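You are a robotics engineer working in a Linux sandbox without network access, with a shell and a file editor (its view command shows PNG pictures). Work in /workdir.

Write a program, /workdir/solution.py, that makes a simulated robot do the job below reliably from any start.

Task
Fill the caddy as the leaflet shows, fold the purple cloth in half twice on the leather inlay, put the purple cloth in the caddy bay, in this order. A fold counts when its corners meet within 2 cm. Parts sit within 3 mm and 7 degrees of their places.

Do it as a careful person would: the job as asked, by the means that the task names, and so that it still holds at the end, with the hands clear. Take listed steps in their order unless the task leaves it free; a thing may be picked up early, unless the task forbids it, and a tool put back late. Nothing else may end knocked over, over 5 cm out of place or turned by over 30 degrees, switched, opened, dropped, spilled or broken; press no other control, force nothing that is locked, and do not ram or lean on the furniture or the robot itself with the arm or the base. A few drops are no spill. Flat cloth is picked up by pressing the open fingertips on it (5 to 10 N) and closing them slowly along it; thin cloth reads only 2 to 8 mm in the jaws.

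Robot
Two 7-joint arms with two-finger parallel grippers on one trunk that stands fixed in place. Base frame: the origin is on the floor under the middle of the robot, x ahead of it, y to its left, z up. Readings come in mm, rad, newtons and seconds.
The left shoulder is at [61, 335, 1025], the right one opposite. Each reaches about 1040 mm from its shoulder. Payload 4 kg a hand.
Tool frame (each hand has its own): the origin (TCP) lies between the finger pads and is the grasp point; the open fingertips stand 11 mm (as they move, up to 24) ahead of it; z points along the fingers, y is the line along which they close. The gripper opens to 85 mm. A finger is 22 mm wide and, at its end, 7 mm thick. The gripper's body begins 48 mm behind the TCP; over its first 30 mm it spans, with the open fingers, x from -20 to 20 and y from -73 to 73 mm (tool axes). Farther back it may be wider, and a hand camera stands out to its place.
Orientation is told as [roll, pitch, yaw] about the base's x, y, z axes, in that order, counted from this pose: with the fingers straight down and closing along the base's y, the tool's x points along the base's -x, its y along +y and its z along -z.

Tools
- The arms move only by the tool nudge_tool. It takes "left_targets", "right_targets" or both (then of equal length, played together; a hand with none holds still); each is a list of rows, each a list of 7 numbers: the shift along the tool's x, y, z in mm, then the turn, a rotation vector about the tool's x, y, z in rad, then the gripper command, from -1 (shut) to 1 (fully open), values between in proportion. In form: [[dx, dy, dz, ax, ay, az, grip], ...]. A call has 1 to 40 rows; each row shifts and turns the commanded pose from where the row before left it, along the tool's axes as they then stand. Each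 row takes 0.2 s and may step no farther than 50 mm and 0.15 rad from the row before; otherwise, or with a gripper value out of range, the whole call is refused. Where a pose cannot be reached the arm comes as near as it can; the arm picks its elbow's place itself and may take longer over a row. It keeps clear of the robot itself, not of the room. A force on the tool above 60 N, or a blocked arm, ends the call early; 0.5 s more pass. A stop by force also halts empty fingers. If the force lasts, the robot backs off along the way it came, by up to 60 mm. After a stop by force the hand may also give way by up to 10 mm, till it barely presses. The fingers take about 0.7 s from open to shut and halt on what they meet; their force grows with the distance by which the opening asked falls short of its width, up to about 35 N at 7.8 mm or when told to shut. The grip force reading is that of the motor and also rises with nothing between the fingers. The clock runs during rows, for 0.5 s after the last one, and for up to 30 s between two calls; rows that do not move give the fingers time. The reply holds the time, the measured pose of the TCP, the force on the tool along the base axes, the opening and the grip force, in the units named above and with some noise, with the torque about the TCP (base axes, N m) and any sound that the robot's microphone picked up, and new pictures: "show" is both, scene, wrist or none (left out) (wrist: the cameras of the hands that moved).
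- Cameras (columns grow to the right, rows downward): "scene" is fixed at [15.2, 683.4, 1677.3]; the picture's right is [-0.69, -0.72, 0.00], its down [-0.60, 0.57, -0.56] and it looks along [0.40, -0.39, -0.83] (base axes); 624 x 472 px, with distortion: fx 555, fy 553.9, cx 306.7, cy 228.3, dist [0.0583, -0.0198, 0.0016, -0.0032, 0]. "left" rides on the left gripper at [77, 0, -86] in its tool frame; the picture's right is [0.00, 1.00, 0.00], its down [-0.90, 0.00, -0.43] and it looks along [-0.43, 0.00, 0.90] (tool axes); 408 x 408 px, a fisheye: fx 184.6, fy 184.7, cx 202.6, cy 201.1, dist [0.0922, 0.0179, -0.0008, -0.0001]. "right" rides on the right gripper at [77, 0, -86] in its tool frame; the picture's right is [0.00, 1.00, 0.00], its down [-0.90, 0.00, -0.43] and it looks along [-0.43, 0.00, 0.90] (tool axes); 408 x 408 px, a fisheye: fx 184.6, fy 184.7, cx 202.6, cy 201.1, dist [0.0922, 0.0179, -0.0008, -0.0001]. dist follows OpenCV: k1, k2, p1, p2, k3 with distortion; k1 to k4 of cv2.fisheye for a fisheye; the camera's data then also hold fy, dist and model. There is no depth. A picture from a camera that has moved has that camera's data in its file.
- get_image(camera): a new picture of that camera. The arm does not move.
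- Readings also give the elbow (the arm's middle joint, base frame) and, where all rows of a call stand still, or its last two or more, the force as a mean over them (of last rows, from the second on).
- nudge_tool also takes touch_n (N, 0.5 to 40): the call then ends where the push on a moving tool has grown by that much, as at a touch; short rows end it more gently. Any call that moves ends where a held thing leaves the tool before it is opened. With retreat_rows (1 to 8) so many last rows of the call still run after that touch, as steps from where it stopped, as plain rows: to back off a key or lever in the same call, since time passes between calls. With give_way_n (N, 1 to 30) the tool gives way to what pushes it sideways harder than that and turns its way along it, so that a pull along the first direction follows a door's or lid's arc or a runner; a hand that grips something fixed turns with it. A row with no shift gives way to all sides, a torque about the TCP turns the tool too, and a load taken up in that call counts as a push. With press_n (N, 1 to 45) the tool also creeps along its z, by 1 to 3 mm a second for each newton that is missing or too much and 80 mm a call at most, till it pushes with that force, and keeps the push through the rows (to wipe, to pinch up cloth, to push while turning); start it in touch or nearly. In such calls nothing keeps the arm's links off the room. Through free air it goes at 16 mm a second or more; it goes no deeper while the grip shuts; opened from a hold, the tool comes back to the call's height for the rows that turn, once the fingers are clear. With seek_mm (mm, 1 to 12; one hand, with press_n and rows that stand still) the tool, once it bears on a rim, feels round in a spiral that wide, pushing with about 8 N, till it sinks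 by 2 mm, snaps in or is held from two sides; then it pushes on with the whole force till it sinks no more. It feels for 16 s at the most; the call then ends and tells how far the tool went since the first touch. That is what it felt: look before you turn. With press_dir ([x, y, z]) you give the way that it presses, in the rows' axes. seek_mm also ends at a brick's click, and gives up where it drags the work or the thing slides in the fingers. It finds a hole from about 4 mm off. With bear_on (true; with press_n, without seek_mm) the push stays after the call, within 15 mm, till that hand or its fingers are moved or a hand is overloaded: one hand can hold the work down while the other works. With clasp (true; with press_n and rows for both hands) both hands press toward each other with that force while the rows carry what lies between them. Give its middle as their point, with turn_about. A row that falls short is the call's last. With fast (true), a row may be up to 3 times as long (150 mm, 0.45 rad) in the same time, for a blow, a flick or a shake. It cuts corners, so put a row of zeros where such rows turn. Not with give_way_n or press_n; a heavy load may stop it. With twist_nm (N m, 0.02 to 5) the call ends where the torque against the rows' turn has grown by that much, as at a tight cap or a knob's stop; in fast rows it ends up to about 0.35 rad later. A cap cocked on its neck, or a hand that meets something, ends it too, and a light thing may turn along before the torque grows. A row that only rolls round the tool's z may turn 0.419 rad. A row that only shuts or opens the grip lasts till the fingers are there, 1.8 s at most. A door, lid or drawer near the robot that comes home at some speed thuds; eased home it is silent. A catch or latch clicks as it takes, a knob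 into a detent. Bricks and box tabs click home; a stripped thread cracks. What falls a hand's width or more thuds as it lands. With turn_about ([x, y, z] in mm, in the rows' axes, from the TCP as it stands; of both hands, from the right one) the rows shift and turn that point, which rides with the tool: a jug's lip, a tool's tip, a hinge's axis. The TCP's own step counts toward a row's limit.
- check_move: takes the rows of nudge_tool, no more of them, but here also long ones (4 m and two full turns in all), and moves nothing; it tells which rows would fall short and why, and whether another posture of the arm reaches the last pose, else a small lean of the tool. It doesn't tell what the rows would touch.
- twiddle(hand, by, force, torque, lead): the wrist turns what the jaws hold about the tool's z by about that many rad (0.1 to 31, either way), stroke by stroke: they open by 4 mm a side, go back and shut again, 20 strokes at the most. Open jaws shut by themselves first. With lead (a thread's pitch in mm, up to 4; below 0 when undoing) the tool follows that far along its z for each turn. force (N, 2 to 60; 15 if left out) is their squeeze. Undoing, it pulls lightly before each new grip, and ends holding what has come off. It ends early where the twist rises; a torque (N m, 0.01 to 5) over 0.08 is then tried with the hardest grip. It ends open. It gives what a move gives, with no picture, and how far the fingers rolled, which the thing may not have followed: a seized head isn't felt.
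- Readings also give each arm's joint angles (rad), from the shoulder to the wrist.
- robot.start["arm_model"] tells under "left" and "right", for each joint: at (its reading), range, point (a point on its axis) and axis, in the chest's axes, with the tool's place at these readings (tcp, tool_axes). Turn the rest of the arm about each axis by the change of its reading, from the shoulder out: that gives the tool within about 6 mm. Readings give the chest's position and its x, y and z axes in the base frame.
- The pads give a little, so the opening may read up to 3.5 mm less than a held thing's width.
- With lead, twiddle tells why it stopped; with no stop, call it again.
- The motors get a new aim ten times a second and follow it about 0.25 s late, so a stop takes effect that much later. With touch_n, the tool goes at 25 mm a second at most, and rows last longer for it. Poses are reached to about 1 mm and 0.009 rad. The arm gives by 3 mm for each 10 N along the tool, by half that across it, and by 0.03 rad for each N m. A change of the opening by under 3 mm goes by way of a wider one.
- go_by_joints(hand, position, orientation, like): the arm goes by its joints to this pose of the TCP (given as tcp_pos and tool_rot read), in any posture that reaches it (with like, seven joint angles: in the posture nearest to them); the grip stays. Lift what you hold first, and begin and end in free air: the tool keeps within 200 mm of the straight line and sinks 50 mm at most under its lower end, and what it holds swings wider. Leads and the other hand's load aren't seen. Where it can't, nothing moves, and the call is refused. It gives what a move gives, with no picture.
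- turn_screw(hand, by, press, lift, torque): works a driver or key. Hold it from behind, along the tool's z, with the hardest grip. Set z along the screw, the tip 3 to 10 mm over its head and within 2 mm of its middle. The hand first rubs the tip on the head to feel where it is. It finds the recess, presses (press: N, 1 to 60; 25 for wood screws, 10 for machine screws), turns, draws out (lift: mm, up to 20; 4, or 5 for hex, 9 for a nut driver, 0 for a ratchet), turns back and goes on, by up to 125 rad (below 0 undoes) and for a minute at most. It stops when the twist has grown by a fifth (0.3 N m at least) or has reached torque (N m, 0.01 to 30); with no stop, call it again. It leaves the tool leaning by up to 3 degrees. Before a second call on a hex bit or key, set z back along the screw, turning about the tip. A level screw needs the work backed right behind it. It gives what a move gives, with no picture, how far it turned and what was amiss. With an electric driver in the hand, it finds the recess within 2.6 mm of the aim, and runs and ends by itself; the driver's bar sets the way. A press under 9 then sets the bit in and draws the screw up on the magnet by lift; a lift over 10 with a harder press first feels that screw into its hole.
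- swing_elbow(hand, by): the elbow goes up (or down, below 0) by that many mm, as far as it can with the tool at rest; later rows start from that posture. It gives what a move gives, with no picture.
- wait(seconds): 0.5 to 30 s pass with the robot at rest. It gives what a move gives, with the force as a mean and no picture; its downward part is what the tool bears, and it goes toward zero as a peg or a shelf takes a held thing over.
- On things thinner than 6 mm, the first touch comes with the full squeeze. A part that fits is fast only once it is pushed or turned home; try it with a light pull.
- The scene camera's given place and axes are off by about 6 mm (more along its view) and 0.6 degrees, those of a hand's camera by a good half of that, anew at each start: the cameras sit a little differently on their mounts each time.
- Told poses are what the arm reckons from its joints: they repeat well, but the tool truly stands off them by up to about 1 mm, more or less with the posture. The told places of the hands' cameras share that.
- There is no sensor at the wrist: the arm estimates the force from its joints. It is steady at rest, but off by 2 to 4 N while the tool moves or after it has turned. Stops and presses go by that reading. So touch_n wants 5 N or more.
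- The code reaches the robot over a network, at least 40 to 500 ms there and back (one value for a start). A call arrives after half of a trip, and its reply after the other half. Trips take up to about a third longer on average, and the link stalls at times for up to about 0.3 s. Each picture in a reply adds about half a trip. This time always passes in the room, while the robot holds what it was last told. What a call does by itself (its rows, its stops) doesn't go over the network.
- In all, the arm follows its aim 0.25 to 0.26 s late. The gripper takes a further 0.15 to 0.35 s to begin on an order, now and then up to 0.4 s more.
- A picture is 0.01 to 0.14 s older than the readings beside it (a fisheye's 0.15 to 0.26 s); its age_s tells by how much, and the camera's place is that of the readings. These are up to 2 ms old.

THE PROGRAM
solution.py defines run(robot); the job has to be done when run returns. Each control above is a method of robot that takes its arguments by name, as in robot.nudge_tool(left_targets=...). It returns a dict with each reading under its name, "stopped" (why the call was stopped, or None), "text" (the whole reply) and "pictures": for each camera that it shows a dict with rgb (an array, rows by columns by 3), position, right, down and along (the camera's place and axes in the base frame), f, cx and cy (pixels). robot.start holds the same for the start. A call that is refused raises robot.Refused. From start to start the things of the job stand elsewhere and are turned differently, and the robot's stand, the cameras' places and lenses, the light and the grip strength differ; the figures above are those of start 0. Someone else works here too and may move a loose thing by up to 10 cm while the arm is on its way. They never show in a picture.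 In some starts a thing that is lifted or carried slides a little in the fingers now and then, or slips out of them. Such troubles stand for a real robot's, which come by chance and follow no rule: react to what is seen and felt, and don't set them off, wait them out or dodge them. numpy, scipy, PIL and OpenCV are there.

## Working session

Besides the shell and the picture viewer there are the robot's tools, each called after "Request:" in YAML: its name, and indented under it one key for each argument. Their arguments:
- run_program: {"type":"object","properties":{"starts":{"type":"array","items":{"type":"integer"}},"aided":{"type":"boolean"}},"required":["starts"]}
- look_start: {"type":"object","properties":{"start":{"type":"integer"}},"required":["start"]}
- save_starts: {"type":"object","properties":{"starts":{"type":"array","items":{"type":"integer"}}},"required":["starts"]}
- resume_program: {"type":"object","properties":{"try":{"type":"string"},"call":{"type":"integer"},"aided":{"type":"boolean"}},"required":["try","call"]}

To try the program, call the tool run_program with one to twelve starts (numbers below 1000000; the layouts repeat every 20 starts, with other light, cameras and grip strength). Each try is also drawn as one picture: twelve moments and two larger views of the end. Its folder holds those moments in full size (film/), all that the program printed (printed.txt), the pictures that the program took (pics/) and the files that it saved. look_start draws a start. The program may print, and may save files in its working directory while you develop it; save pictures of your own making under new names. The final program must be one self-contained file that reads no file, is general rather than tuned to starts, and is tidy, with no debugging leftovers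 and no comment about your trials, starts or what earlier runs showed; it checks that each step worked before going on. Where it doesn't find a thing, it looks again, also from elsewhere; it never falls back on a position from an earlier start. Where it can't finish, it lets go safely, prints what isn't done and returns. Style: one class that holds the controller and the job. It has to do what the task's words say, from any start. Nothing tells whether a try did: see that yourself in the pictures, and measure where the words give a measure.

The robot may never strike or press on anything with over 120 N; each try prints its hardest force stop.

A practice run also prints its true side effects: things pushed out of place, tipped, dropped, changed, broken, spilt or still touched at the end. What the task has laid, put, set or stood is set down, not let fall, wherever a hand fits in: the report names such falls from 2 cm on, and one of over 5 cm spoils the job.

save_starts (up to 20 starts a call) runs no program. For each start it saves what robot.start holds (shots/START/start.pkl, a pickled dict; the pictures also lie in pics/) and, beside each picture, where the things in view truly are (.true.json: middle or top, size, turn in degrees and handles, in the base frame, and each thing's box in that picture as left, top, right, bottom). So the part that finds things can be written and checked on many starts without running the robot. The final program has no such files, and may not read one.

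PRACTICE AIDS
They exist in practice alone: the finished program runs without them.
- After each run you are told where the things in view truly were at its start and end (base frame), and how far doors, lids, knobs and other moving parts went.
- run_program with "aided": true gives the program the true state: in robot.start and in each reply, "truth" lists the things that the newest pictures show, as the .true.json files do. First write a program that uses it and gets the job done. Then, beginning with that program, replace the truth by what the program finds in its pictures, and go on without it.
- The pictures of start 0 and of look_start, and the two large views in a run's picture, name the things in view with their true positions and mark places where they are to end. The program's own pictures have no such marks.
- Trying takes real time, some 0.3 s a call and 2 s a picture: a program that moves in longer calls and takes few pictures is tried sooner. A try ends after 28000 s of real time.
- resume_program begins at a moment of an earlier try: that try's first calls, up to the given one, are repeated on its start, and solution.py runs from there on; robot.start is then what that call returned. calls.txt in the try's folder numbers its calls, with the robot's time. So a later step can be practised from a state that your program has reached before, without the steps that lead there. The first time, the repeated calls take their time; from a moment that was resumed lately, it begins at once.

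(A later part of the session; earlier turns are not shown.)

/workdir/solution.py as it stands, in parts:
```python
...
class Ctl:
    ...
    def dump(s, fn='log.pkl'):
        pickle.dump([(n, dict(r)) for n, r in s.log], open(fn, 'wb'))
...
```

```bash
mkdir -p /workdir/src; cd /workdir; cat > src/a_head.py <<'EOF'
"""Fills the silver care caddy, folds the cloth twice and puts it in the caddy's bay.

Lengths are in mm and angles in degrees. A pose is [x, y, z, heading, tilt, roll]: the TCP, the way
that the hand camera stands out, how far the camera is raised, and the roll about the heading.
"""
from collections import namedtuple
from itertools import product
from types import SimpleNamespace

import cv2
import numpy as np
from scipy.optimize import least_squares, minimize
from scipy.spatial.transform import Rotation

HANDS = ('left', 'right')
UP = np.array([0.0, 0.0, 1.0])

# Robot
UPPER_ARM, FOREARM, HAND_LENGTH, FULL_OPENING = 421.0, 314.0, 309.5, 85.0
FINGERS_DOWN = np.diag([1.0, -1.0, -1.0])
CAMERA_PLACE = np.array([77.0, 0.0, -87.0])
CAMERA_TURN = Rotation.from_euler('xyz', [-25.47, 0, 90], degrees=True).as_matrix()

# Things of the job
TABLE_Z = 740.0
INLAY_SIDE, CLOTH_SIDE = 370.0, 250.0
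CADDY_SIZE, CADDY_HEIGHT, HOLE_DEPTH = np.array([312.0, 194.0]), 28.0, 23.0
BAY_MIDDLE, BAY_SIZE = np.array([-56.5, 0.0]), np.array([182.0, 187.0])

# A part is a stack of cylinders (from, to, radius, colour); its hole is (x, y, radius) on the caddy.
# The parts are listed as the leaflet has them: first the three large ones, then the four small ones.
Part = namedtuple('Part', 'name width height grip_at hole bands')
PARTS = (
    Part('rinse bottle', 32, 74, 52, (125.8, -61.5, 16.3),
         ((0, 58, 15.5, 'green'), (58, 60, 13.5, 'green'), (60, 74, 8.75, 'black'))),
    Part('polish bottle', 38, 80, 58, (125.8, -3.0, 19.3),
         ((0, 64, 18.5, 'blue'), (64, 66, 15, 'blue'), (66, 80, 11.75, 'white'))),
    Part('silver dip jar', 48, 50, 46, (123.8, 59.5, 24.2),
         ((0, 37, 23.5, 'white'), (37, 50, 24, 'navy'))),
    Part('dusting brush', 19, 73, 60, (66.1, -68.5, 7.8),
         ((0, 37, 6.75, 'black'), (37, 50, 7.3, 'gold'), (50, 60, 7.8, 'brown'), (60, 73, 9, 'brown'))),
    Part('wax stick', 19, 60, 50, (66.1, -26.8, 9.9),
         ((0, 47, 9.25, 'orange'), (47, 60, 9.25, 'black'))),
    Part('swab tube', 23, 64, 52, (66.1, 17.8, 11.85),
         ((0, 52, 10.75, 'ochre'), (52, 64, 11.25, 'white'))),
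    Part('rouge stick', 27, 58, 50, (66.1, 65.4, 13.85),
         ((0, 42, 13.3, 'red'), (42, 58, 13.3, 'yellow'))),
)
EOF
cat > src/b_geom.py <<'EOF'


# ---------------------------------------------------------------- geometry

def norm(v):
    return np.linalg.norm(v, axis=-1)


def unit(v):
    return v / (norm(v)[..., None] + 1e-12)


def wrap(angle, period=360):
    return (angle + period / 2) % period - period / 2


def toward(angle):
    """The level unit vector with this azimuth."""
    a = np.radians(angle)
    return np.stack([np.cos(a), np.sin(a), 0 * a], -1)


def azimuth(v):
    return np.degrees(np.arctan2(v[..., 1], v[..., 0]))


def yawed(angle):
    return Rotation.from_euler('z', angle, degrees=True).as_matrix()


def placed(spot, points):
    """Points given on a thing, in the base frame; spot is the thing's [x, y, z, yaw]."""
    return spot[:3] + np.asarray(points, float) @ yawed(spot[3]).T


def raised(pose, by):
    return pose + np.array([0, 0, by, 0, 0, 0])


def tool_axes(pose):
    angles = np.asarray(pose, float)[..., [3, 5, 4]] * [1, 1, -1]
    return Rotation.from_euler('ZXY', angles, degrees=True).as_matrix() @ FINGERS_DOWN


def tip_length(opening):
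    """How far the fingertips stand ahead of the TCP."""
    return max(11.0, np.sqrt(57.15 ** 2 - (opening / 2 - 5) ** 2) - 32.8)


def tips_at(point, angles, opening=0.0):
    """The pose with the middle of the fingertips over the point and their lowest edge level with it."""
    axes = tool_axes([0, 0, 0, *angles])
    lift = 10 * abs(axes[2, 0]) + (opening / 2 + 6) * abs(axes[2, 1])
    return np.r_[point - axes[:, 2] * tip_length(opening) + lift * UP, angles]


def arm_strain(shoulder, poses):
    """For each pose, 0 where the arm stands easily, rising to 1 where it gets near a joint's end."""
    poses = np.atleast_2d(poses)
    axes = tool_axes(poses)
    fingers, camera = axes[:, :, 2], axes[:, :, 0]
    reach = poses[:, :3] - HAND_LENGTH * fingers - shoulder
    span, out = norm(reach), unit(reach)
    sideways = unit(np.cross(UP, out))
    bend = np.clip((FOREARM ** 2 + span ** 2 - UPPER_ARM ** 2) / (2 * FOREARM * span), -1, 1)[:, None]
    forearm = out * bend - np.cross(out, sideways) * np.sqrt(1 - bend ** 2)
    pitch = np.degrees(np.arccos(np.clip((forearm * fingers).sum(1), -1, 1)))
    hinge = unit(np.cross(forearm, fingers) + 0.3 * sideways)
    twist = np.degrees(np.arctan2((camera * hinge).sum(1), (camera * np.cross(fingers, hinge)).sum(1)))
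    return np.max([0 * span, (span - 650) / 60, (350 - span) / 70, (abs(twist) - 100) / 38, (pitch - 92) / 18], 0)


def hand_clearance(poses, opening, points):
    """For each pose, the least distance between the hand with its camera and the points."""
    poses = np.atleast_2d(poses)
    tip, half = tip_length(opening), opening / 2
    boxes = np.array([  # from and to along the tool's x, half the size along its y, from and to along its z
        (-11, 11, half + 7.5, tip - 18, tip), (-14, 14, half + 14, tip - 38, tip - 18),
        (-20, 20, half + 31, tip - 60, tip - 38), (-38, 38, 73, -140, tip - 60),
        (0, 100, 45, -140, -70), (-65, 65, 65, -330, -110)])
    local = np.einsum('npi,nij->npj', points - poses[:, None, :3], tool_axes(poses))
    x, y, z = (local[..., i, None] for i in range(3))
    gaps = (np.maximum(boxes[:, 0] - x, x - boxes[:, 1]), abs(y) - boxes[:, 2],
            np.maximum(boxes[:, 3] - z, z - boxes[:, 4]))
    return np.sqrt(sum(np.maximum(gap, 0) ** 2 for gap in gaps).min(axis=(1, 2)))


def hull_points(part, foot, axis=UP):
    """Points spread over the surface of a part."""
    first = unit(np.cross(axis, [0.6, 0.8, 0.01]))
    ring = toward(np.arange(0, 360, 30.0))[:, :2] @ np.array([first, np.cross(axis, first)])
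    heights = np.linspace(0, part.height, 7)
    radii = [max(r for low, high, r, _ in part.bands if low - 6 <= h <= high + 6) for h in heights]
    return np.vstack([foot + h * axis + r * ring for h, r in zip(heights, radii)])
EOF
cat > src/d_ctl.py <<'EOF'


class CaddyJob:
    """The controller of both arms and the job that they do."""

    def __init__(self, robot):
        self.robot = robot
        self.reply = robot.start
        chest, chest_axes = np.array(self.reply['chest position']), np.array(self.reply['chest axes'])
        self.shoulder, self.aim, self.opening = {}, {}, {}
        for hand in HANDS:
            model = robot.start['arm_model'][hand]
            self.shoulder[hand] = chest + np.array(model['point'][1]) @ chest_axes
            self.opening[hand] = FULL_OPENING
            spin = np.sign(np.dot(model['axis'][6], -np.array(model['tool_axes'][2])))
            heading = self.bearing(hand, self.reply[hand + '_tcp_pos'])
            heading += spin * np.degrees(self.reply[hand + '_joint angles'][6])
            self.aim[hand] = np.r_[0, 0, 0, heading, 0, 0]
            self.aim[hand] = self.pose(hand)

    # ------------------------------------------------------------ controller

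    def bearing(self, hand, point):
        return azimuth(np.asarray(point, float)[:3] - self.shoulder[hand])

    def facing(self, hand, point, heading):
        """The heading, counted so that turning to it keeps the last joint off its end."""
        bearing = self.bearing(hand, point)
        return bearing + wrap(heading - bearing)

    def pose(self, hand):
        axes = Rotation.from_euler('xyz', self.reply[hand + '_tool_rot']).as_matrix() @ yawed(180)
        heading, roll, dip = Rotation.from_matrix(axes).as_euler('ZXY', degrees=True)
        heading = self.aim[hand][3] + wrap(heading - self.aim[hand][3])
        return np.r_[self.reply[hand + '_tcp_pos'], heading, -dip, roll]

    def width(self, hand):
        return self.reply[hand + '_grip_width']

    def rows(self, paths, step, turn=0.14):
        """The rows that lead the hands together through their poses (each with or without an opening)."""
        rows = {hand: [] for hand in paths}
        at = {hand: np.r_[self.aim[hand], self.opening[hand]] for hand in paths}
        for goals in zip(*paths.values()):
            goals = {hand: np.r_[goal, at[hand][6]][:7] for hand, goal in zip(paths, goals)}
            count = max(max(norm(goals[h][:3] - at[h][:3]) / step,
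                            np.radians(abs(goals[h][3:6] - at[h][3:6]).sum()) / turn) for h in paths)
            for hand, goal in goals.items():
                poses = np.linspace(at[hand], goal, max(1, int(np.ceil(count))) + 1)
                axes = tool_axes(poses)
                shifts = np.einsum('ni,nij->nj', np.diff(poses[:, :3], axis=0), axes[:-1])
                turns = Rotation.from_matrix(axes[:-1].transpose(0, 2, 1) @ axes[1:]).as_rotvec()
                grip = float(np.clip(2 * goal[6] / FULL_OPENING - 1, -1, 1))
                rows[hand] += [[*map(float, s), *map(float, t), grip] for s, t in zip(shifts, turns)]
            at = goals
        return rows, at

    def move(self, paths, step=45.0, rest=0, look=False, **options):
        """Plays the paths; tells whether they were played to their end."""
        rows, ends = self.rows(paths, step)
        for hand in paths:
            rows[hand] += [[0.0] * 6 + rows[hand][-1][6:]] * rest
        count = len(rows[hand])
        for first in range(0, count, 40):
            if look and first + 40 >= count:
                options['show'] = 'wrist'
            targets = {hand + '_targets': rows[hand][first:first + 40] for hand in paths}
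            self.reply = self.robot.nudge_tool(**targets, **options)
            whole = not self.reply['stopped'] and 'out of reach' not in self.reply['text']
            if not whole:
                break
        for hand, end in ends.items():
            self.aim[hand], self.opening[hand] = end[:6], end[6]
            error = self.pose(hand) - end[:6]
            settled = whole and 'press_n' not in options and norm(error[:3]) < 3
            self.aim[hand] = end[:6] + error * (0.5 if settled else 1.0)
        return whole

    def go(self, hand, *poses, **options):
        return self.move({hand: poses}, **options)

    def settle(self, goals, within=0.4):
        """Trims the hands until they read their goals."""
        for _ in range(3):
            if all(norm(self.pose(hand)[:3] - goal[:3]) < within for hand, goal in goals.items()):
                break
            self.move({hand: [goal] for hand, goal in goals.items()}, rest=1)

    def set_jaws(self, hands, opening, rest=3, **options):
        return self.move({hand: [np.r_[self.aim[hand], opening]] for hand in hands}, rest=rest, **options)
EOF
cat > dev/h1.py <<'EOF'

import pickle
LOG=[]; NOTES=open('notes.txt','w')
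np.set_printoptions(suppress=True, precision=1, linewidth=200)
def say(*a): print(*a, file=NOTES, flush=True)
def run(robot):
    j=CaddyJob(robot); T={}
    def upd(tag):
        for t in j.reply.get('truth',[]):
            o=T.get(t['name'])
            if o and 'centre' in t and t['name']!=held[0] and norm(np.array(t['centre'])-o['centre'])>2.5: say('   MOVED at',tag,j.reply['t'],t['name'],o['centre'],t['centre'],o.get('yaw'),t.get('yaw'),t.get('tilt'),'tcp',j.pose('left')[:3])
            T[t['name']]=t
    held=[None]
    def rec(tag):
        upd(tag); r=dict(j.reply); r['T']=dict(T); LOG.append((tag,r))
    def foot(n): return np.array(T[n]['centre'][:2]+[T[n]['foot_top_z'][0]],float)
    upd('start'); L='left'
    p=j.aim['right']; q=j.aim[L]
    j.move({'right':[raised(p,1060-p[2]),np.array([440,-470,1060,0,0,0.])],L:[raised(q,1060-q[2]),np.array([450,430,1050,0,25,0.])]},rest=1)
    for k,(x,y) in enumerate([(450,430),(450,170),(420,-90),(620,-130),(620,110)]):
        j.go(L,[x,y,1050,j.bearing(L,[x,y,0])*.5,25,0],rest=1,look=True); rec('sv%d'%k)
    c=np.r_[T['caddy']['centre'][:2],768]+[96,0,0]
    j.go(L,[*(c[:2]-[100,0]),1000,0,0,0])
    for k,(h,back,z,t) in enumerate([(0,40,100,10),(-80,30,70,0),(80,30,70,0),(0,0,50,0)]):
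        j.go(L,np.r_[c-toward(h)*back+UP*z,h,t,0],rest=1,look=True); rec('cad%d'%k)
    j.go(L,raised(j.aim[L],90))
    done=[]
    for part in PARTS:
        n=part.name; W=min(part.width+22,85)
        for attempt in range(3):
            b=foot(n); obst=np.vstack([hull_points(o,foot(o.name)) for o in PARTS if o is not part])
            lf=T['silver care set leaflet']; s=np.r_[lf['centre'][:2],740,lf['yaw']+90]
            obst=np.vstack([obst,placed(s,[(-96+135*u,y,265*u) for u in np.linspace(0,1,14) for y in np.linspace(-210,210,21)])])
            hole=np.r_[T['caddy']['centre'][:2],768]+[*part.hole[:2],0]
            be=j.bearing(L,b)
            P=np.array([[*(b+UP*(part.grip_at+t/10)),be+h,t,0] for h in range(-120,121,15) for t in (0,10,20,30,40,50)])
            Q=P.copy(); Q[:,:3]+=hole-UP*23-b; Q[:,3]=0
            st=np.maximum(arm_strain(j.shoulder[L],P),arm_strain(j.shoulder[L],Q)); cl=np.minimum(hand_clearance(P,W,obst),hand_clearance(raised(P,40),W,obst))
            cost=st+10*(st>1)+np.maximum(0,20-cl)/8+10*(cl<4)+P[:,4]/60+abs(P[:,3])/200
            i=cost.argmin(); g=P[i]; say(n,b,'pose',g[3:5],'strain %.2f clear %.0f'%(st[i],cl[i]))
            hover=g.copy(); hover[2]=max(b[2]+part.height+45,850)
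            cam=tool_axes(g)@CAMERA_PLACE
            top=hover.copy(); top[:2]-=cam[:2]+toward(g[3])[:2]*30; top[2]=860
            via=top.copy(); via[:3]=[min(top[0],s[0]-260),min(top[1],200),890]
            j.go(L,np.r_[via,W],top,rest=1,look=True); rec(n+':top')
            if norm(foot(n)-b)>2: continue
            j.go(L,hover,rest=1,look=True); rec(n+':hover')
            if norm(foot(n)-b)>2: continue
            j.go(L,g,step=20,rest=1,look=True); rec(n+':down')
            if norm(foot(n)-b)>2: j.go(L,hover); continue
            break
        j.settle({L:g}); j.set_jaws([L],0,rest=4,look=True); held[0]=n; rec(n+':shut'); p0=j.pose(L)
        def rel(tag):
            p=j.pose(L); t=T[n]; say('    ',tag,j.reply['t'],(np.array(t['centre'])-p[:3])@tool_axes(p),'tilt',t['tilt'],'w',j.width(L),j.reply['left_finger_force'],(j.reply['stopped'] or '')[:150],[l[:150] for l in j.reply['text'].split('\n') if not l.startswith(('left_','right_','t:','chest','stopped'))] or '')
        rel('shut')
        up=g.copy(); up[2]=840+g[2]-b[2]
        j.go(L,up,step=30,rest=1,look=True); rec(n+':lift'); rel('lift')
        if j.width(L)<10: say('LOST',T[n]); j.go(L,np.r_[raised(up,30),85],rest=3,look=True); rec(n+':lost'); say(T[n]); break
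        hole=np.r_[T['caddy']['centre'][:2],768]+[*part.hole[:2],0]
        over=np.r_[hole[:2],up[2],0,g[4],0]; via=(up+over)/2; via[0]=min(via[0],s[0]-260)
        j.go(L,via,over,step=35,rest=1,look=True); rec(n+':over'); rel('over')
        if j.width(L)<10: say('LOST',T[n]); j.go(L,np.r_[raised(j.aim[L],30),85],rest=3,look=True); rec(n+':lost'); say(T[n]); break
        hole=np.r_[T['caddy']['centre'][:2],768]+[*part.hole[:2],0]
        near=np.r_[hole+UP*(g[2]-b[2]+8),0,g[4],0]
        j.go(L,near,step=20,rest=1,look=True); rec(n+':near'); rel('near'); j.settle({L:near})
        j.go(L,raised(near,-36),step=10,touch_n=8); sunk=near[2]-8-j.pose(L)[2]
        if sunk<15:
            say('   RIM',sunk); j.move({L:[j.aim[L]]*3},press_n=10,seek_mm=5,press_dir=[float(x) for x in tool_axes(near).T@-UP]); say('   seek',j.pose(L)-near,j.reply['stopped'],j.reply['text'][-300:])
        j.set_jaws([L],part.width+9); j.go(L,raised(near,70),rest=1,look=True); rec(n+':off'); held[0]=None
        say('     sunk %.1f'%sunk,foot(n)-hole,T[n]['tilt'])
    j.go(L,[*(np.array(T['leather inlay']['top'][:2])-[35,0]),930,0,25,0,85],rest=1,look=True); rec('cloth')
    pickle.dump(LOG,open('log.pkl','wb'))
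EOF
cat src/a_head.py src/b_geom.py src/d_ctl.py dev/h1.py > solution.py; python3 - <<'EOF'
import sys,pickle,os; os.chdir('/tmp'); sys.path.insert(0,'/workdir')
from solution import *
class R: pass
for s in (0,1,5):
    r=R(); r.start=pickle.load(open(f'/workdir/shots/{s}/start.pkl','rb')); j=CaddyJob(r); print(j.aim,j.shoulder)
r.start['left_tool_rot']=[.2,.3,.5]; print(tool_axes(j.pose('left'))-Rotation.from_euler('xyz',[.2,.3,.5]).as_matrix()@np.diag([-1,1,-1]), tip_length(0),tip_length(44),tip_length(85))
EOF
```

```text
{'left': array([ 487.2,  430.4, 1031.7,  180. ,   -0. ,    0. ]), 'right': array([ 509.1, -485. ,  999.6, -180. ,   -0.1,    0. ])} {'left': array([  60.9,  335.3, 1024.9]), 'right': array([  61.2, -335.2, 1024.9])}
{'left': array([502.9, 525.2, 995.2, 180. ,  -0. ,   0. ]), 'right': array([ 373.6,  -39.7, 1070.4,  180.2,   -0. ,    0. ])} {'left': array([  60.1,  335.6, 1024.7]), 'right': array([  63.2, -334.1, 1024.7])}
{'left': array([ 468.3,  333.6, 1033. , -180. ,    0.1,   -0.1]), 'right': array([ 455.9,  -65. , 1014.5,  180. ,   -0.1,    0. ])} {'left': array([  56.5,  334. , 1025. ]), 'right': array([  61.9, -335.1, 1025. ])}
[[ 0. -0.  0.]
 [-0. -0. -0.]
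 [-0.  0.  0.]] 24.130857186590823 21.76301402965199 11.0
```

```bash
cd /workdir; ls; ls src dev runs | head -120; cat src/a_head.py
```

```text
dev
pics
runs
shots
solution.py
src
start0
v
dev:
base.py
base2.py
cam.py
cl.py
e1.py
e10.py
e11.py
e12.py
e13.py
e14.py
e15.py
e16.py
e17.py
e18.py
e19.py
e2.py
e20.py
e21.py
e22.py
e23.py
e3.py
e4.py
e5.py
e6.py
e7.py
e8.py
e9.py
h1.py
shape.py
sheet.py
show.py
t1.py
t2.py
t3.py

runs:
002_start0
003_start0
003_start12
003_start7
004_start0
005_start0
006_start0
007_start0
008_start0
009_start0
010_start0
011_start0
012_start0
013_start0
014_start0
015_start0
016_start0
017_start0
018_start0
019_start0
020_start0
021_start0
022_start0
023_start0
024_start0
025_start0

src:
a_head.py
b_geom.py
d_ctl.py
"""Fills the silver care caddy, folds the cloth twice and puts it in the caddy's bay.

Lengths are in mm and angles in degrees. A pose is [x, y, z, heading, tilt, roll]: the TCP, the way
that the hand camera stands out, how far the camera is raised, and the roll about the heading.
"""
from collections import namedtuple
from itertools import product
from types import SimpleNamespace

import cv2
import numpy as np
from scipy.optimize import least_squares, minimize
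from scipy.spatial.transform import Rotation

HANDS = ('left', 'right')
UP = np.array([0.0, 0.0, 1.0])

# Robot
UPPER_ARM, FOREARM, HAND_LENGTH, FULL_OPENING = 421.0, 314.0, 309.5, 85.0
FINGERS_DOWN = np.diag([1.0, -1.0, -1.0])
CAMERA_PLACE = np.array([77.0, 0.0, -87.0])
CAMERA_TURN = Rotation.from_euler('xyz', [-25.47, 0, 90], degrees=True).as_matrix()

# Things of the job
TABLE_Z = 740.0
INLAY_SIDE, CLOTH_SIDE = 370.0, 250.0
CADDY_SIZE, CADDY_HEIGHT, HOLE_DEPTH = np.array([312.0, 194.0]), 28.0, 23.0
BAY_MIDDLE, BAY_SIZE = np.array([-56.5, 0.0]), np.array([182.0, 187.0])

# A part is a stack of cylinders (from, to, radius, colour); its hole is (x, y, radius) on the caddy.
# The parts are listed as the leaflet has them: first the three large ones, then the four small ones.
Part = namedtuple('Part', 'name width height grip_at hole bands')
PARTS = (
    Part('rinse bottle', 32, 74, 52, (125.8, -61.5, 16.3),
         ((0, 58, 15.5, 'green'), (58, 60, 13.5, 'green'), (60, 74, 8.75, 'black'))),
    Part('polish bottle', 38, 80, 58, (125.8, -3.0, 19.3),
         ((0, 64, 18.5, 'blue'), (64, 66, 15, 'blue'), (66, 80, 11.75, 'white'))),
    Part('silver dip jar', 48, 50, 46, (123.8, 59.5, 24.2),
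         ((0, 37, 23.5, 'white'), (37, 50, 24, 'navy'))),
    Part('dusting brush', 19, 73, 60, (66.1, -68.5, 7.8),
         ((0, 37, 6.75, 'black'), (37, 50, 7.3, 'gold'), (50, 60, 7.8, 'brown'), (60, 73, 9, 'brown'))),
    Part('wax stick', 19, 60, 50, (66.1, -26.8, 9.9),
         ((0, 47, 9.25, 'orange'), (47, 60, 9.25, 'black'))),
    Part('swab tube', 23, 64, 52, (66.1, 17.8, 11.85),
         ((0, 52, 10.75, 'ochre'), (52, 64, 11.25, 'white'))),
    Part('rouge stick', 27, 58, 50, (66.1, 65.4, 13.85),
         ((0, 42, 13.3, 'red'), (42, 58, 13.3, 'yellow'))),
)
```

```bash
cd /workdir; cat src/b_geom.py; cat src/d_ctl.py
```

```text
# ---------------------------------------------------------------- geometry

def norm(v):
    return np.linalg.norm(v, axis=-1)


def unit(v):
    return v / (norm(v)[..., None] + 1e-12)


def wrap(angle, period=360):
    return (angle + period / 2) % period - period / 2


def toward(angle):
    """The level unit vector with this azimuth."""
    a = np.radians(angle)
    return np.stack([np.cos(a), np.sin(a), 0 * a], -1)


def azimuth(v):
    return np.degrees(np.arctan2(v[..., 1], v[..., 0]))


def yawed(angle):
    return Rotation.from_euler('z', angle, degrees=True).as_matrix()


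def placed(spot, points):
    """Points given on a thing, in the base frame; spot is the thing's [x, y, z, yaw]."""
    return spot[:3] + np.asarray(points, float) @ yawed(spot[3]).T


def raised(pose, by):
    return pose + np.array([0, 0, by, 0, 0, 0])


def tool_axes(pose):
    angles = np.asarray(pose, float)[..., [3, 5, 4]] * [1, 1, -1]
    return Rotation.from_euler('ZXY', angles, degrees=True).as_matrix() @ FINGERS_DOWN


def tip_length(opening):
    """How far the fingertips stand ahead of the TCP."""
    return max(11.0, np.sqrt(57.15 ** 2 - (opening / 2 - 5) ** 2) - 32.8)


def tips_at(point, angles, opening=0.0):
    """The pose with the middle of the fingertips over the point and their lowest edge level with it."""
    axes = tool_axes([0, 0, 0, *angles])
    lift = 10 * abs(axes[2, 0]) + (opening / 2 + 6) * abs(axes[2, 1])
    return np.r_[point - axes[:, 2] * tip_length(opening) + lift * UP, angles]


def arm_strain(shoulder, poses):
    """For each pose, 0 where the arm stands easily, rising to 1 where it gets near a joint's end."""
    poses = np.atleast_2d(poses)
    axes = tool_axes(poses)
    fingers, camera = axes[:, :, 2], axes[:, :, 0]
    reach = poses[:, :3] - HAND_LENGTH * fingers - shoulder
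    span, out = norm(reach), unit(reach)
    sideways = unit(np.cross(UP, out))
    bend = np.clip((FOREARM ** 2 + span ** 2 - UPPER_ARM ** 2) / (2 * FOREARM * span), -1, 1)[:, None]
    forearm = out * bend - np.cross(out, sideways) * np.sqrt(1 - bend ** 2)
    pitch = np.degrees(np.arccos(np.clip((forearm * fingers).sum(1), -1, 1)))
    hinge = unit(np.cross(forearm, fingers) + 0.3 * sideways)
    twist = np.degrees(np.arctan2((camera * hinge).sum(1), (camera * np.cross(fingers, hinge)).sum(1)))
    return np.max([0 * span, (span - 650) / 60, (350 - span) / 70, (abs(twist) - 100) / 38, (pitch - 92) / 18], 0)


def hand_clearance(poses, opening, points):
    """For each pose, the least distance between the hand with its camera and the points."""
    poses = np.atleast_2d(poses)
    tip, half = tip_length(opening), opening / 2
    boxes = np.array([  # from and to along the tool's x, half the size along its y, from and to along its z
        (-11, 11, half + 7.5, tip - 18, tip), (-14, 14, half + 14, tip - 38, tip - 18),
        (-20, 20, half + 31, tip - 60, tip - 38), (-38, 38, 73, -140, tip - 60),
        (0, 100, 45, -140, -70), (-65, 65, 65, -330, -110)])
    local = np.einsum('npi,nij->npj', points - poses[:, None, :3], tool_axes(poses))
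    x, y, z = (local[..., i, None] for i in range(3))
    gaps = (np.maximum(boxes[:, 0] - x, x - boxes[:, 1]), abs(y) - boxes[:, 2],
            np.maximum(boxes[:, 3] - z, z - boxes[:, 4]))
    return np.sqrt(sum(np.maximum(gap, 0) ** 2 for gap in gaps).min(axis=(1, 2)))


def hull_points(part, foot, axis=UP):
    """Points spread over the surface of a part."""
    first = unit(np.cross(axis, [0.6, 0.8, 0.01]))
    ring = toward(np.arange(0, 360, 30.0))[:, :2] @ np.array([first, np.cross(axis, first)])
    heights = np.linspace(0, part.height, 7)
    radii = [max(r for low, high, r, _ in part.bands if low - 6 <= h <= high + 6) for h in heights]
    return np.vstack([foot + h * axis + r * ring for h, r in zip(heights, radii)])


class CaddyJob:
    """The controller of both arms and the job that they do."""

    def __init__(self, robot):
        self.robot = robot
        self.reply = robot.start
        chest, chest_axes = np.array(self.reply['chest position']), np.array(self.reply['chest axes'])
        self.shoulder, self.aim, self.opening = {}, {}, {}
        for hand in HANDS:
            model = robot.start['arm_model'][hand]
            self.shoulder[hand] = chest + np.array(model['point'][1]) @ chest_axes
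            self.opening[hand] = FULL_OPENING
            spin = np.sign(np.dot(model['axis'][6], -np.array(model['tool_axes'][2])))
            heading = self.bearing(hand, self.reply[hand + '_tcp_pos'])
            heading += spin * np.degrees(self.reply[hand + '_joint angles'][6])
            self.aim[hand] = np.r_[0, 0, 0, heading, 0, 0]
            self.aim[hand] = self.pose(hand)

    # ------------------------------------------------------------ controller

    def bearing(self, hand, point):
        return azimuth(np.asarray(point, float)[:3] - self.shoulder[hand])

    def facing(self, hand, point, heading):
        """The heading, counted so that turning to it keeps the last joint off its end."""
        bearing = self.bearing(hand, point)
        return bearing + wrap(heading - bearing)

    def pose(self, hand):
        axes = Rotation.from_euler('xyz', self.reply[hand + '_tool_rot']).as_matrix() @ yawed(180)
        heading, roll, dip = Rotation.from_matrix(axes).as_euler('ZXY', degrees=True)
        heading = self.aim[hand][3] + wrap(heading - self.aim[hand][3])
        return np.r_[self.reply[hand + '_tcp_pos'], heading, -dip, roll]

    def width(self, hand):
        return self.reply[hand + '_grip_width']

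    def rows(self, paths, step, turn=0.14):
        """The rows that lead the hands together through their poses (each with or without an opening)."""
        rows = {hand: [] for hand in paths}
        at = {hand: np.r_[self.aim[hand], self.opening[hand]] for hand in paths}
        for goals in zip(*paths.values()):
            goals = {hand: np.r_[goal, at[hand][6]][:7] for hand, goal in zip(paths, goals)}
            count = max(max(norm(goals[h][:3] - at[h][:3]) / step,
                            np.radians(abs(goals[h][3:6] - at[h][3:6]).sum()) / turn) for h in paths)
            for hand, goal in goals.items():
                poses = np.linspace(at[hand], goal, max(1, int(np.ceil(count))) + 1)
                axes = tool_axes(poses)
                shifts = np.einsum('ni,nij->nj', np.diff(poses[:, :3], axis=0), axes[:-1])
                turns = Rotation.from_matrix(axes[:-1].transpose(0, 2, 1) @ axes[1:]).as_rotvec()
                grip = float(np.clip(2 * goal[6] / FULL_OPENING - 1, -1, 1))
                rows[hand] += [[*map(float, s), *map(float, t), grip] for s, t in zip(shifts, turns)]
            at = goals
        return rows, at

    def move(self, paths, step=45.0, rest=0, look=False, **options):
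        """Plays the paths; tells whether they were played to their end."""
        rows, ends = self.rows(paths, step)
        for hand in paths:
            rows[hand] += [[0.0] * 6 + rows[hand][-1][6:]] * rest
        count = len(rows[hand])
        for first in range(0, count, 40):
            if look and first + 40 >= count:
                options['show'] = 'wrist'
            targets = {hand + '_targets': rows[hand][first:first + 40] for hand in paths}
            self.reply = self.robot.nudge_tool(**targets, **options)
            whole = not self.reply['stopped'] and 'out of reach' not in self.reply['text']
            if not whole:
                break
        for hand, end in ends.items():
            self.aim[hand], self.opening[hand] = end[:6], end[6]
            error = self.pose(hand) - end[:6]
            settled = whole and 'press_n' not in options and norm(error[:3]) < 3
            self.aim[hand] = end[:6] + error * (0.5 if settled else 1.0)
        return whole

    def go(self, hand, *poses, **options):
        return self.move({hand: poses}, **options)

    def settle(self, goals, within=0.4):
        """Trims the hands until they read their goals."""
        for _ in range(3):
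            if all(norm(self.pose(hand)[:3] - goal[:3]) < within for hand, goal in goals.items()):
                break
            self.move({hand: [goal] for hand, goal in goals.items()}, rest=1)

    def set_jaws(self, hands, opening, rest=3, **options):
        return self.move({hand: [np.r_[self.aim[hand], opening]] for hand in hands}, rest=rest, **options)
```

```bash
cd /workdir; cat dev/h1.py
```

```text
import pickle
LOG=[]; NOTES=open('notes.txt','w')
np.set_printoptions(suppress=True, precision=1, linewidth=200)
def say(*a): print(*a, file=NOTES, flush=True)
def run(robot):
    j=CaddyJob(robot); T={}
    def upd(tag):
        for t in j.reply.get('truth',[]):
            o=T.get(t['name'])
            if o and 'centre' in t and t['name']!=held[0] and norm(np.array(t['centre'])-o['centre'])>2.5: say('   MOVED at',tag,j.reply['t'],t['name'],o['centre'],t['centre'],o.get('yaw'),t.get('yaw'),t.get('tilt'),'tcp',j.pose('left')[:3])
            T[t['name']]=t
    held=[None]
    def rec(tag):
        upd(tag); r=dict(j.reply); r['T']=dict(T); LOG.append((tag,r))
    def foot(n): return np.array(T[n]['centre'][:2]+[T[n]['foot_top_z'][0]],float)
    upd('start'); L='left'
    p=j.aim['right']; q=j.aim[L]
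    j.move({'right':[raised(p,1060-p[2]),np.array([440,-470,1060,0,0,0.])],L:[raised(q,1060-q[2]),np.array([450,430,1050,0,25,0.])]},rest=1)
    for k,(x,y) in enumerate([(450,430),(450,170),(420,-90),(620,-130),(620,110)]):
        j.go(L,[x,y,1050,j.bearing(L,[x,y,0])*.5,25,0],rest=1,look=True); rec('sv%d'%k)
    c=np.r_[T['caddy']['centre'][:2],768]+[96,0,0]
    j.go(L,[*(c[:2]-[100,0]),1000,0,0,0])
    for k,(h,back,z,t) in enumerate([(0,40,100,10),(-80,30,70,0),(80,30,70,0),(0,0,50,0)]):
        j.go(L,np.r_[c-toward(h)*back+UP*z,h,t,0],rest=1,look=True); rec('cad%d'%k)
    j.go(L,raised(j.aim[L],90))
    done=[]
    for part in PARTS:
        n=part.name; W=min(part.width+22,85)
        for attempt in range(3):
            b=foot(n); obst=np.vstack([hull_points(o,foot(o.name)) for o in PARTS if o is not part])
            lf=T['silver care set leaflet']; s=np.r_[lf['centre'][:2],740,lf['yaw']+90]
            obst=np.vstack([obst,placed(s,[(-96+135*u,y,265*u) for u in np.linspace(0,1,14) for y in np.linspace(-210,210,21)])])
            hole=np.r_[T['caddy']['centre'][:2],768]+[*part.hole[:2],0]
            be=j.bearing(L,b)
            P=np.array([[*(b+UP*(part.grip_at+t/10)),be+h,t,0] for h in range(-120,121,15) for t in (0,10,20,30,40,50)])
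            Q=P.copy(); Q[:,:3]+=hole-UP*23-b; Q[:,3]=0
            st=np.maximum(arm_strain(j.shoulder[L],P),arm_strain(j.shoulder[L],Q)); cl=np.minimum(hand_clearance(P,W,obst),hand_clearance(raised(P,40),W,obst))
            cost=st+10*(st>1)+np.maximum(0,20-cl)/8+10*(cl<4)+P[:,4]/60+abs(P[:,3])/200
            i=cost.argmin(); g=P[i]; say(n,b,'pose',g[3:5],'strain %.2f clear %.0f'%(st[i],cl[i]))
            hover=g.copy(); hover[2]=max(b[2]+part.height+45,850)
            cam=tool_axes(g)@CAMERA_PLACE
            top=hover.copy(); top[:2]-=cam[:2]+toward(g[3])[:2]*30; top[2]=860
            via=top.copy(); via[:3]=[min(top[0],s[0]-260),min(top[1],200),890]
            j.go(L,np.r_[via,W],top,rest=1,look=True); rec(n+':top')
            if norm(foot(n)-b)>2: continue
            j.go(L,hover,rest=1,look=True); rec(n+':hover')
            if norm(foot(n)-b)>2: continue
            j.go(L,g,step=20,rest=1,look=True); rec(n+':down')
            if norm(foot(n)-b)>2: j.go(L,hover); continue
            break
        j.settle({L:g}); j.set_jaws([L],0,rest=4,look=True); held[0]=n; rec(n+':shut'); p0=j.pose(L)
        def rel(tag):
            p=j.pose(L); t=T[n]; say('    ',tag,j.reply['t'],(np.array(t['centre'])-p[:3])@tool_axes(p),'tilt',t['tilt'],'w',j.width(L),j.reply['left_finger_force'],(j.reply['stopped'] or '')[:150],[l[:150] for l in j.reply['text'].split('\n') if not l.startswith(('left_','right_','t:','chest','stopped'))] or '')
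        rel('shut')
        up=g.copy(); up[2]=840+g[2]-b[2]
        j.go(L,up,step=30,rest=1,look=True); rec(n+':lift'); rel('lift')
        if j.width(L)<10: say('LOST',T[n]); j.go(L,np.r_[raised(up,30),85],rest=3,look=True); rec(n+':lost'); say(T[n]); break
        hole=np.r_[T['caddy']['centre'][:2],768]+[*part.hole[:2],0]
        over=np.r_[hole[:2],up[2],0,g[4],0]; via=(up+over)/2; via[0]=min(via[0],s[0]-260)
        j.go(L,via,over,step=35,rest=1,look=True); rec(n+':over'); rel('over')
        if j.width(L)<10: say('LOST',T[n]); j.go(L,np.r_[raised(j.aim[L],30),85],rest=3,look=True); rec(n+':lost'); say(T[n]); break
        hole=np.r_[T['caddy']['centre'][:2],768]+[*part.hole[:2],0]
        near=np.r_[hole+UP*(g[2]-b[2]+8),0,g[4],0]
        j.go(L,near,step=20,rest=1,look=True); rec(n+':near'); rel('near'); j.settle({L:near})
        j.go(L,raised(near,-36),step=10,touch_n=8); sunk=near[2]-8-j.pose(L)[2]
        if sunk<15:
            say('   RIM',sunk); j.move({L:[j.aim[L]]*3},press_n=10,seek_mm=5,press_dir=[float(x) for x in tool_axes(near).T@-UP]); say('   seek',j.pose(L)-near,j.reply['stopped'],j.reply['text'][-300:])
        j.set_jaws([L],part.width+9); j.go(L,raised(near,70),rest=1,look=True); rec(n+':off'); held[0]=None
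        say('     sunk %.1f'%sunk,foot(n)-hole,T[n]['tilt'])
    j.go(L,[*(np.array(T['leather inlay']['top'][:2])-[35,0]),930,0,25,0,85],rest=1,look=True); rec('cloth')
    pickle.dump(LOG,open('log.pkl','wb'))
```

Request:
run_program:
  starts: [1,2]
  aided: true

```text
start 1: the program ran to its end; ended at 242 s after 122 calls; force stops 0; side effects: none; picture: runs/026_start1/film.png
truly, at the start (base frame, mm): silver dip jar middle [315.0, 94.0, 765.0], turned -146.0 degrees; polish bottle middle [469.0, 126.0, 781.0], turned 57.0 degrees; rinse bottle middle [457.0, -129.0, 777.0], turned 115.0 degrees; rouge stick middle [281.0, -82.0, 773.0], turned -134.0 degrees; swab tube middle [557.0, -22.0, 776.0], turned 141.0 degrees; wax stick middle [341.0, -49.0, 774.0], turned -45.0 degrees; dusting brush middle [375.0, -237.0, 776.0], turned 149.0 degrees; purple cloth middle [422.0, 228.0, 740.0], its own corners [[294.0, 359.0, 741.0], [289.0, 110.0, 740.0], [542.0, 103.0, 741.0], [546.0, 352.0, 742.0]], 100% lying open; leather inlay top [420.0, 230.0, 740.0], turned -90.0 degrees; caddy bay top [359.0, 520.0, 745.0], turned -90.0 degrees; caddy middle [415.0, 520.0, 754.0], turned -90.0 degrees; grey goods tray middle [415.0, -44.0, 745.0], turned -90.0 degrees; silver care set leaflet middle [764.0, 305.0, 873.0], turned -85.0 degrees
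truly, at the end (base frame, mm): silver dip jar middle [539.0, 581.0, 770.0], turned -147.0 degrees; polish bottle middle [540.0, 518.0, 785.0], turned 57.0 degrees; rinse bottle middle [540.0, 458.0, 782.0], turned 120.0 degrees; rouge stick middle [481.0, 586.0, 774.0], turned -132.0 degrees; swab tube middle [482.0, 539.0, 777.0], turned 147.0 degrees; wax stick middle [481.0, 492.0, 775.0], turned -53.0 degrees; dusting brush middle [480.0, 451.0, 781.0], turned 149.0 degrees; purple cloth middle [422.0, 228.0, 740.0], its own corners [[294.0, 359.0, 741.0], [289.0, 110.0, 741.0], [542.0, 103.0, 741.0], [546.0, 352.0, 742.0]], 100% lying open; leather inlay top [420.0, 230.0, 740.0], turned -90.0 degrees; caddy bay top [358.0, 520.0, 745.0], turned -90.0 degrees; grey goods tray middle [415.0, -44.0, 745.0], turned -90.0 degrees; caddy middle [415.0, 520.0, 754.0], turned -90.0 degrees; silver care set leaflet middle [764.0, 305.0, 873.0], turned -85.0 degrees

start 2: the program ran to its end; ended at 83 s after 38 calls; force stops 0; side effects: none; picture: runs/026_start2/film.png
truly, at the start (base frame, mm): silver dip jar middle [406.0, -4.0, 766.0], turned -179.0 degrees; polish bottle middle [634.0, -130.0, 784.0], turned 123.0 degrees; rinse bottle middle [362.0, -277.0, 777.0], turned 143.0 degrees; rouge stick middle [362.0, -182.0, 773.0], turned -162.0 degrees; swab tube middle [667.0, 4.0, 772.0], turned -151.0 degrees; wax stick middle [500.0, -293.0, 770.0], turned -147.0 degrees; dusting brush middle [396.0, -104.0, 780.0], turned 11.0 degrees; purple cloth middle [503.0, 75.0, 740.0], its own corners [[376.0, 207.0, 741.0], [369.0, -42.0, 741.0], [622.0, -51.0, 741.0], [628.0, 198.0, 742.0]], 100% lying open; leather inlay top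 [520.0, 130.0, 740.0], turned -90.0 degrees; caddy bay top [459.0, 420.0, 745.0], turned -90.0 degrees; grey goods tray middle [498.0, -147.0, 745.0], turned -91.0 degrees; caddy middle [515.0, 420.0, 754.0], turned -90.0 degrees; silver care set leaflet middle [831.0, 212.0, 873.0], turned -83.0 degrees
truly, at the end (base frame, mm): silver dip jar middle [406.0, -4.0, 766.0], turned -179.0 degrees; polish bottle middle [637.0, -123.0, 784.0], turned 111.0 degrees; rinse bottle middle [641.0, 358.0, 782.0], turned 167.0 degrees; rouge stick middle [362.0, -182.0, 773.0], turned -162.0 degrees; swab tube middle [667.0, 4.0, 772.0], turned -151.0 degrees; wax stick middle [500.0, -293.0, 770.0], turned -147.0 degrees; dusting brush middle [396.0, -104.0, 780.0], turned 11.0 degrees; purple cloth middle [503.0, 75.0, 740.0], its own corners [[376.0, 207.0, 741.0], [369.0, -42.0, 741.0], [622.0, -51.0, 741.0], [628.0, 198.0, 742.0]], 100% lying open; leather inlay top [520.0, 130.0, 740.0], turned -90.0 degrees; caddy bay top [459.0, 420.0, 745.0], turned -90.0 degrees; grey goods tray middle [498.0, -147.0, 745.0], turned -91.0 degrees; caddy middle [515.0, 420.0, 754.0], turned -90.0 degrees; silver care set leaflet middle [831.0, 212.0, 873.0], turned -83.0 degrees
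```

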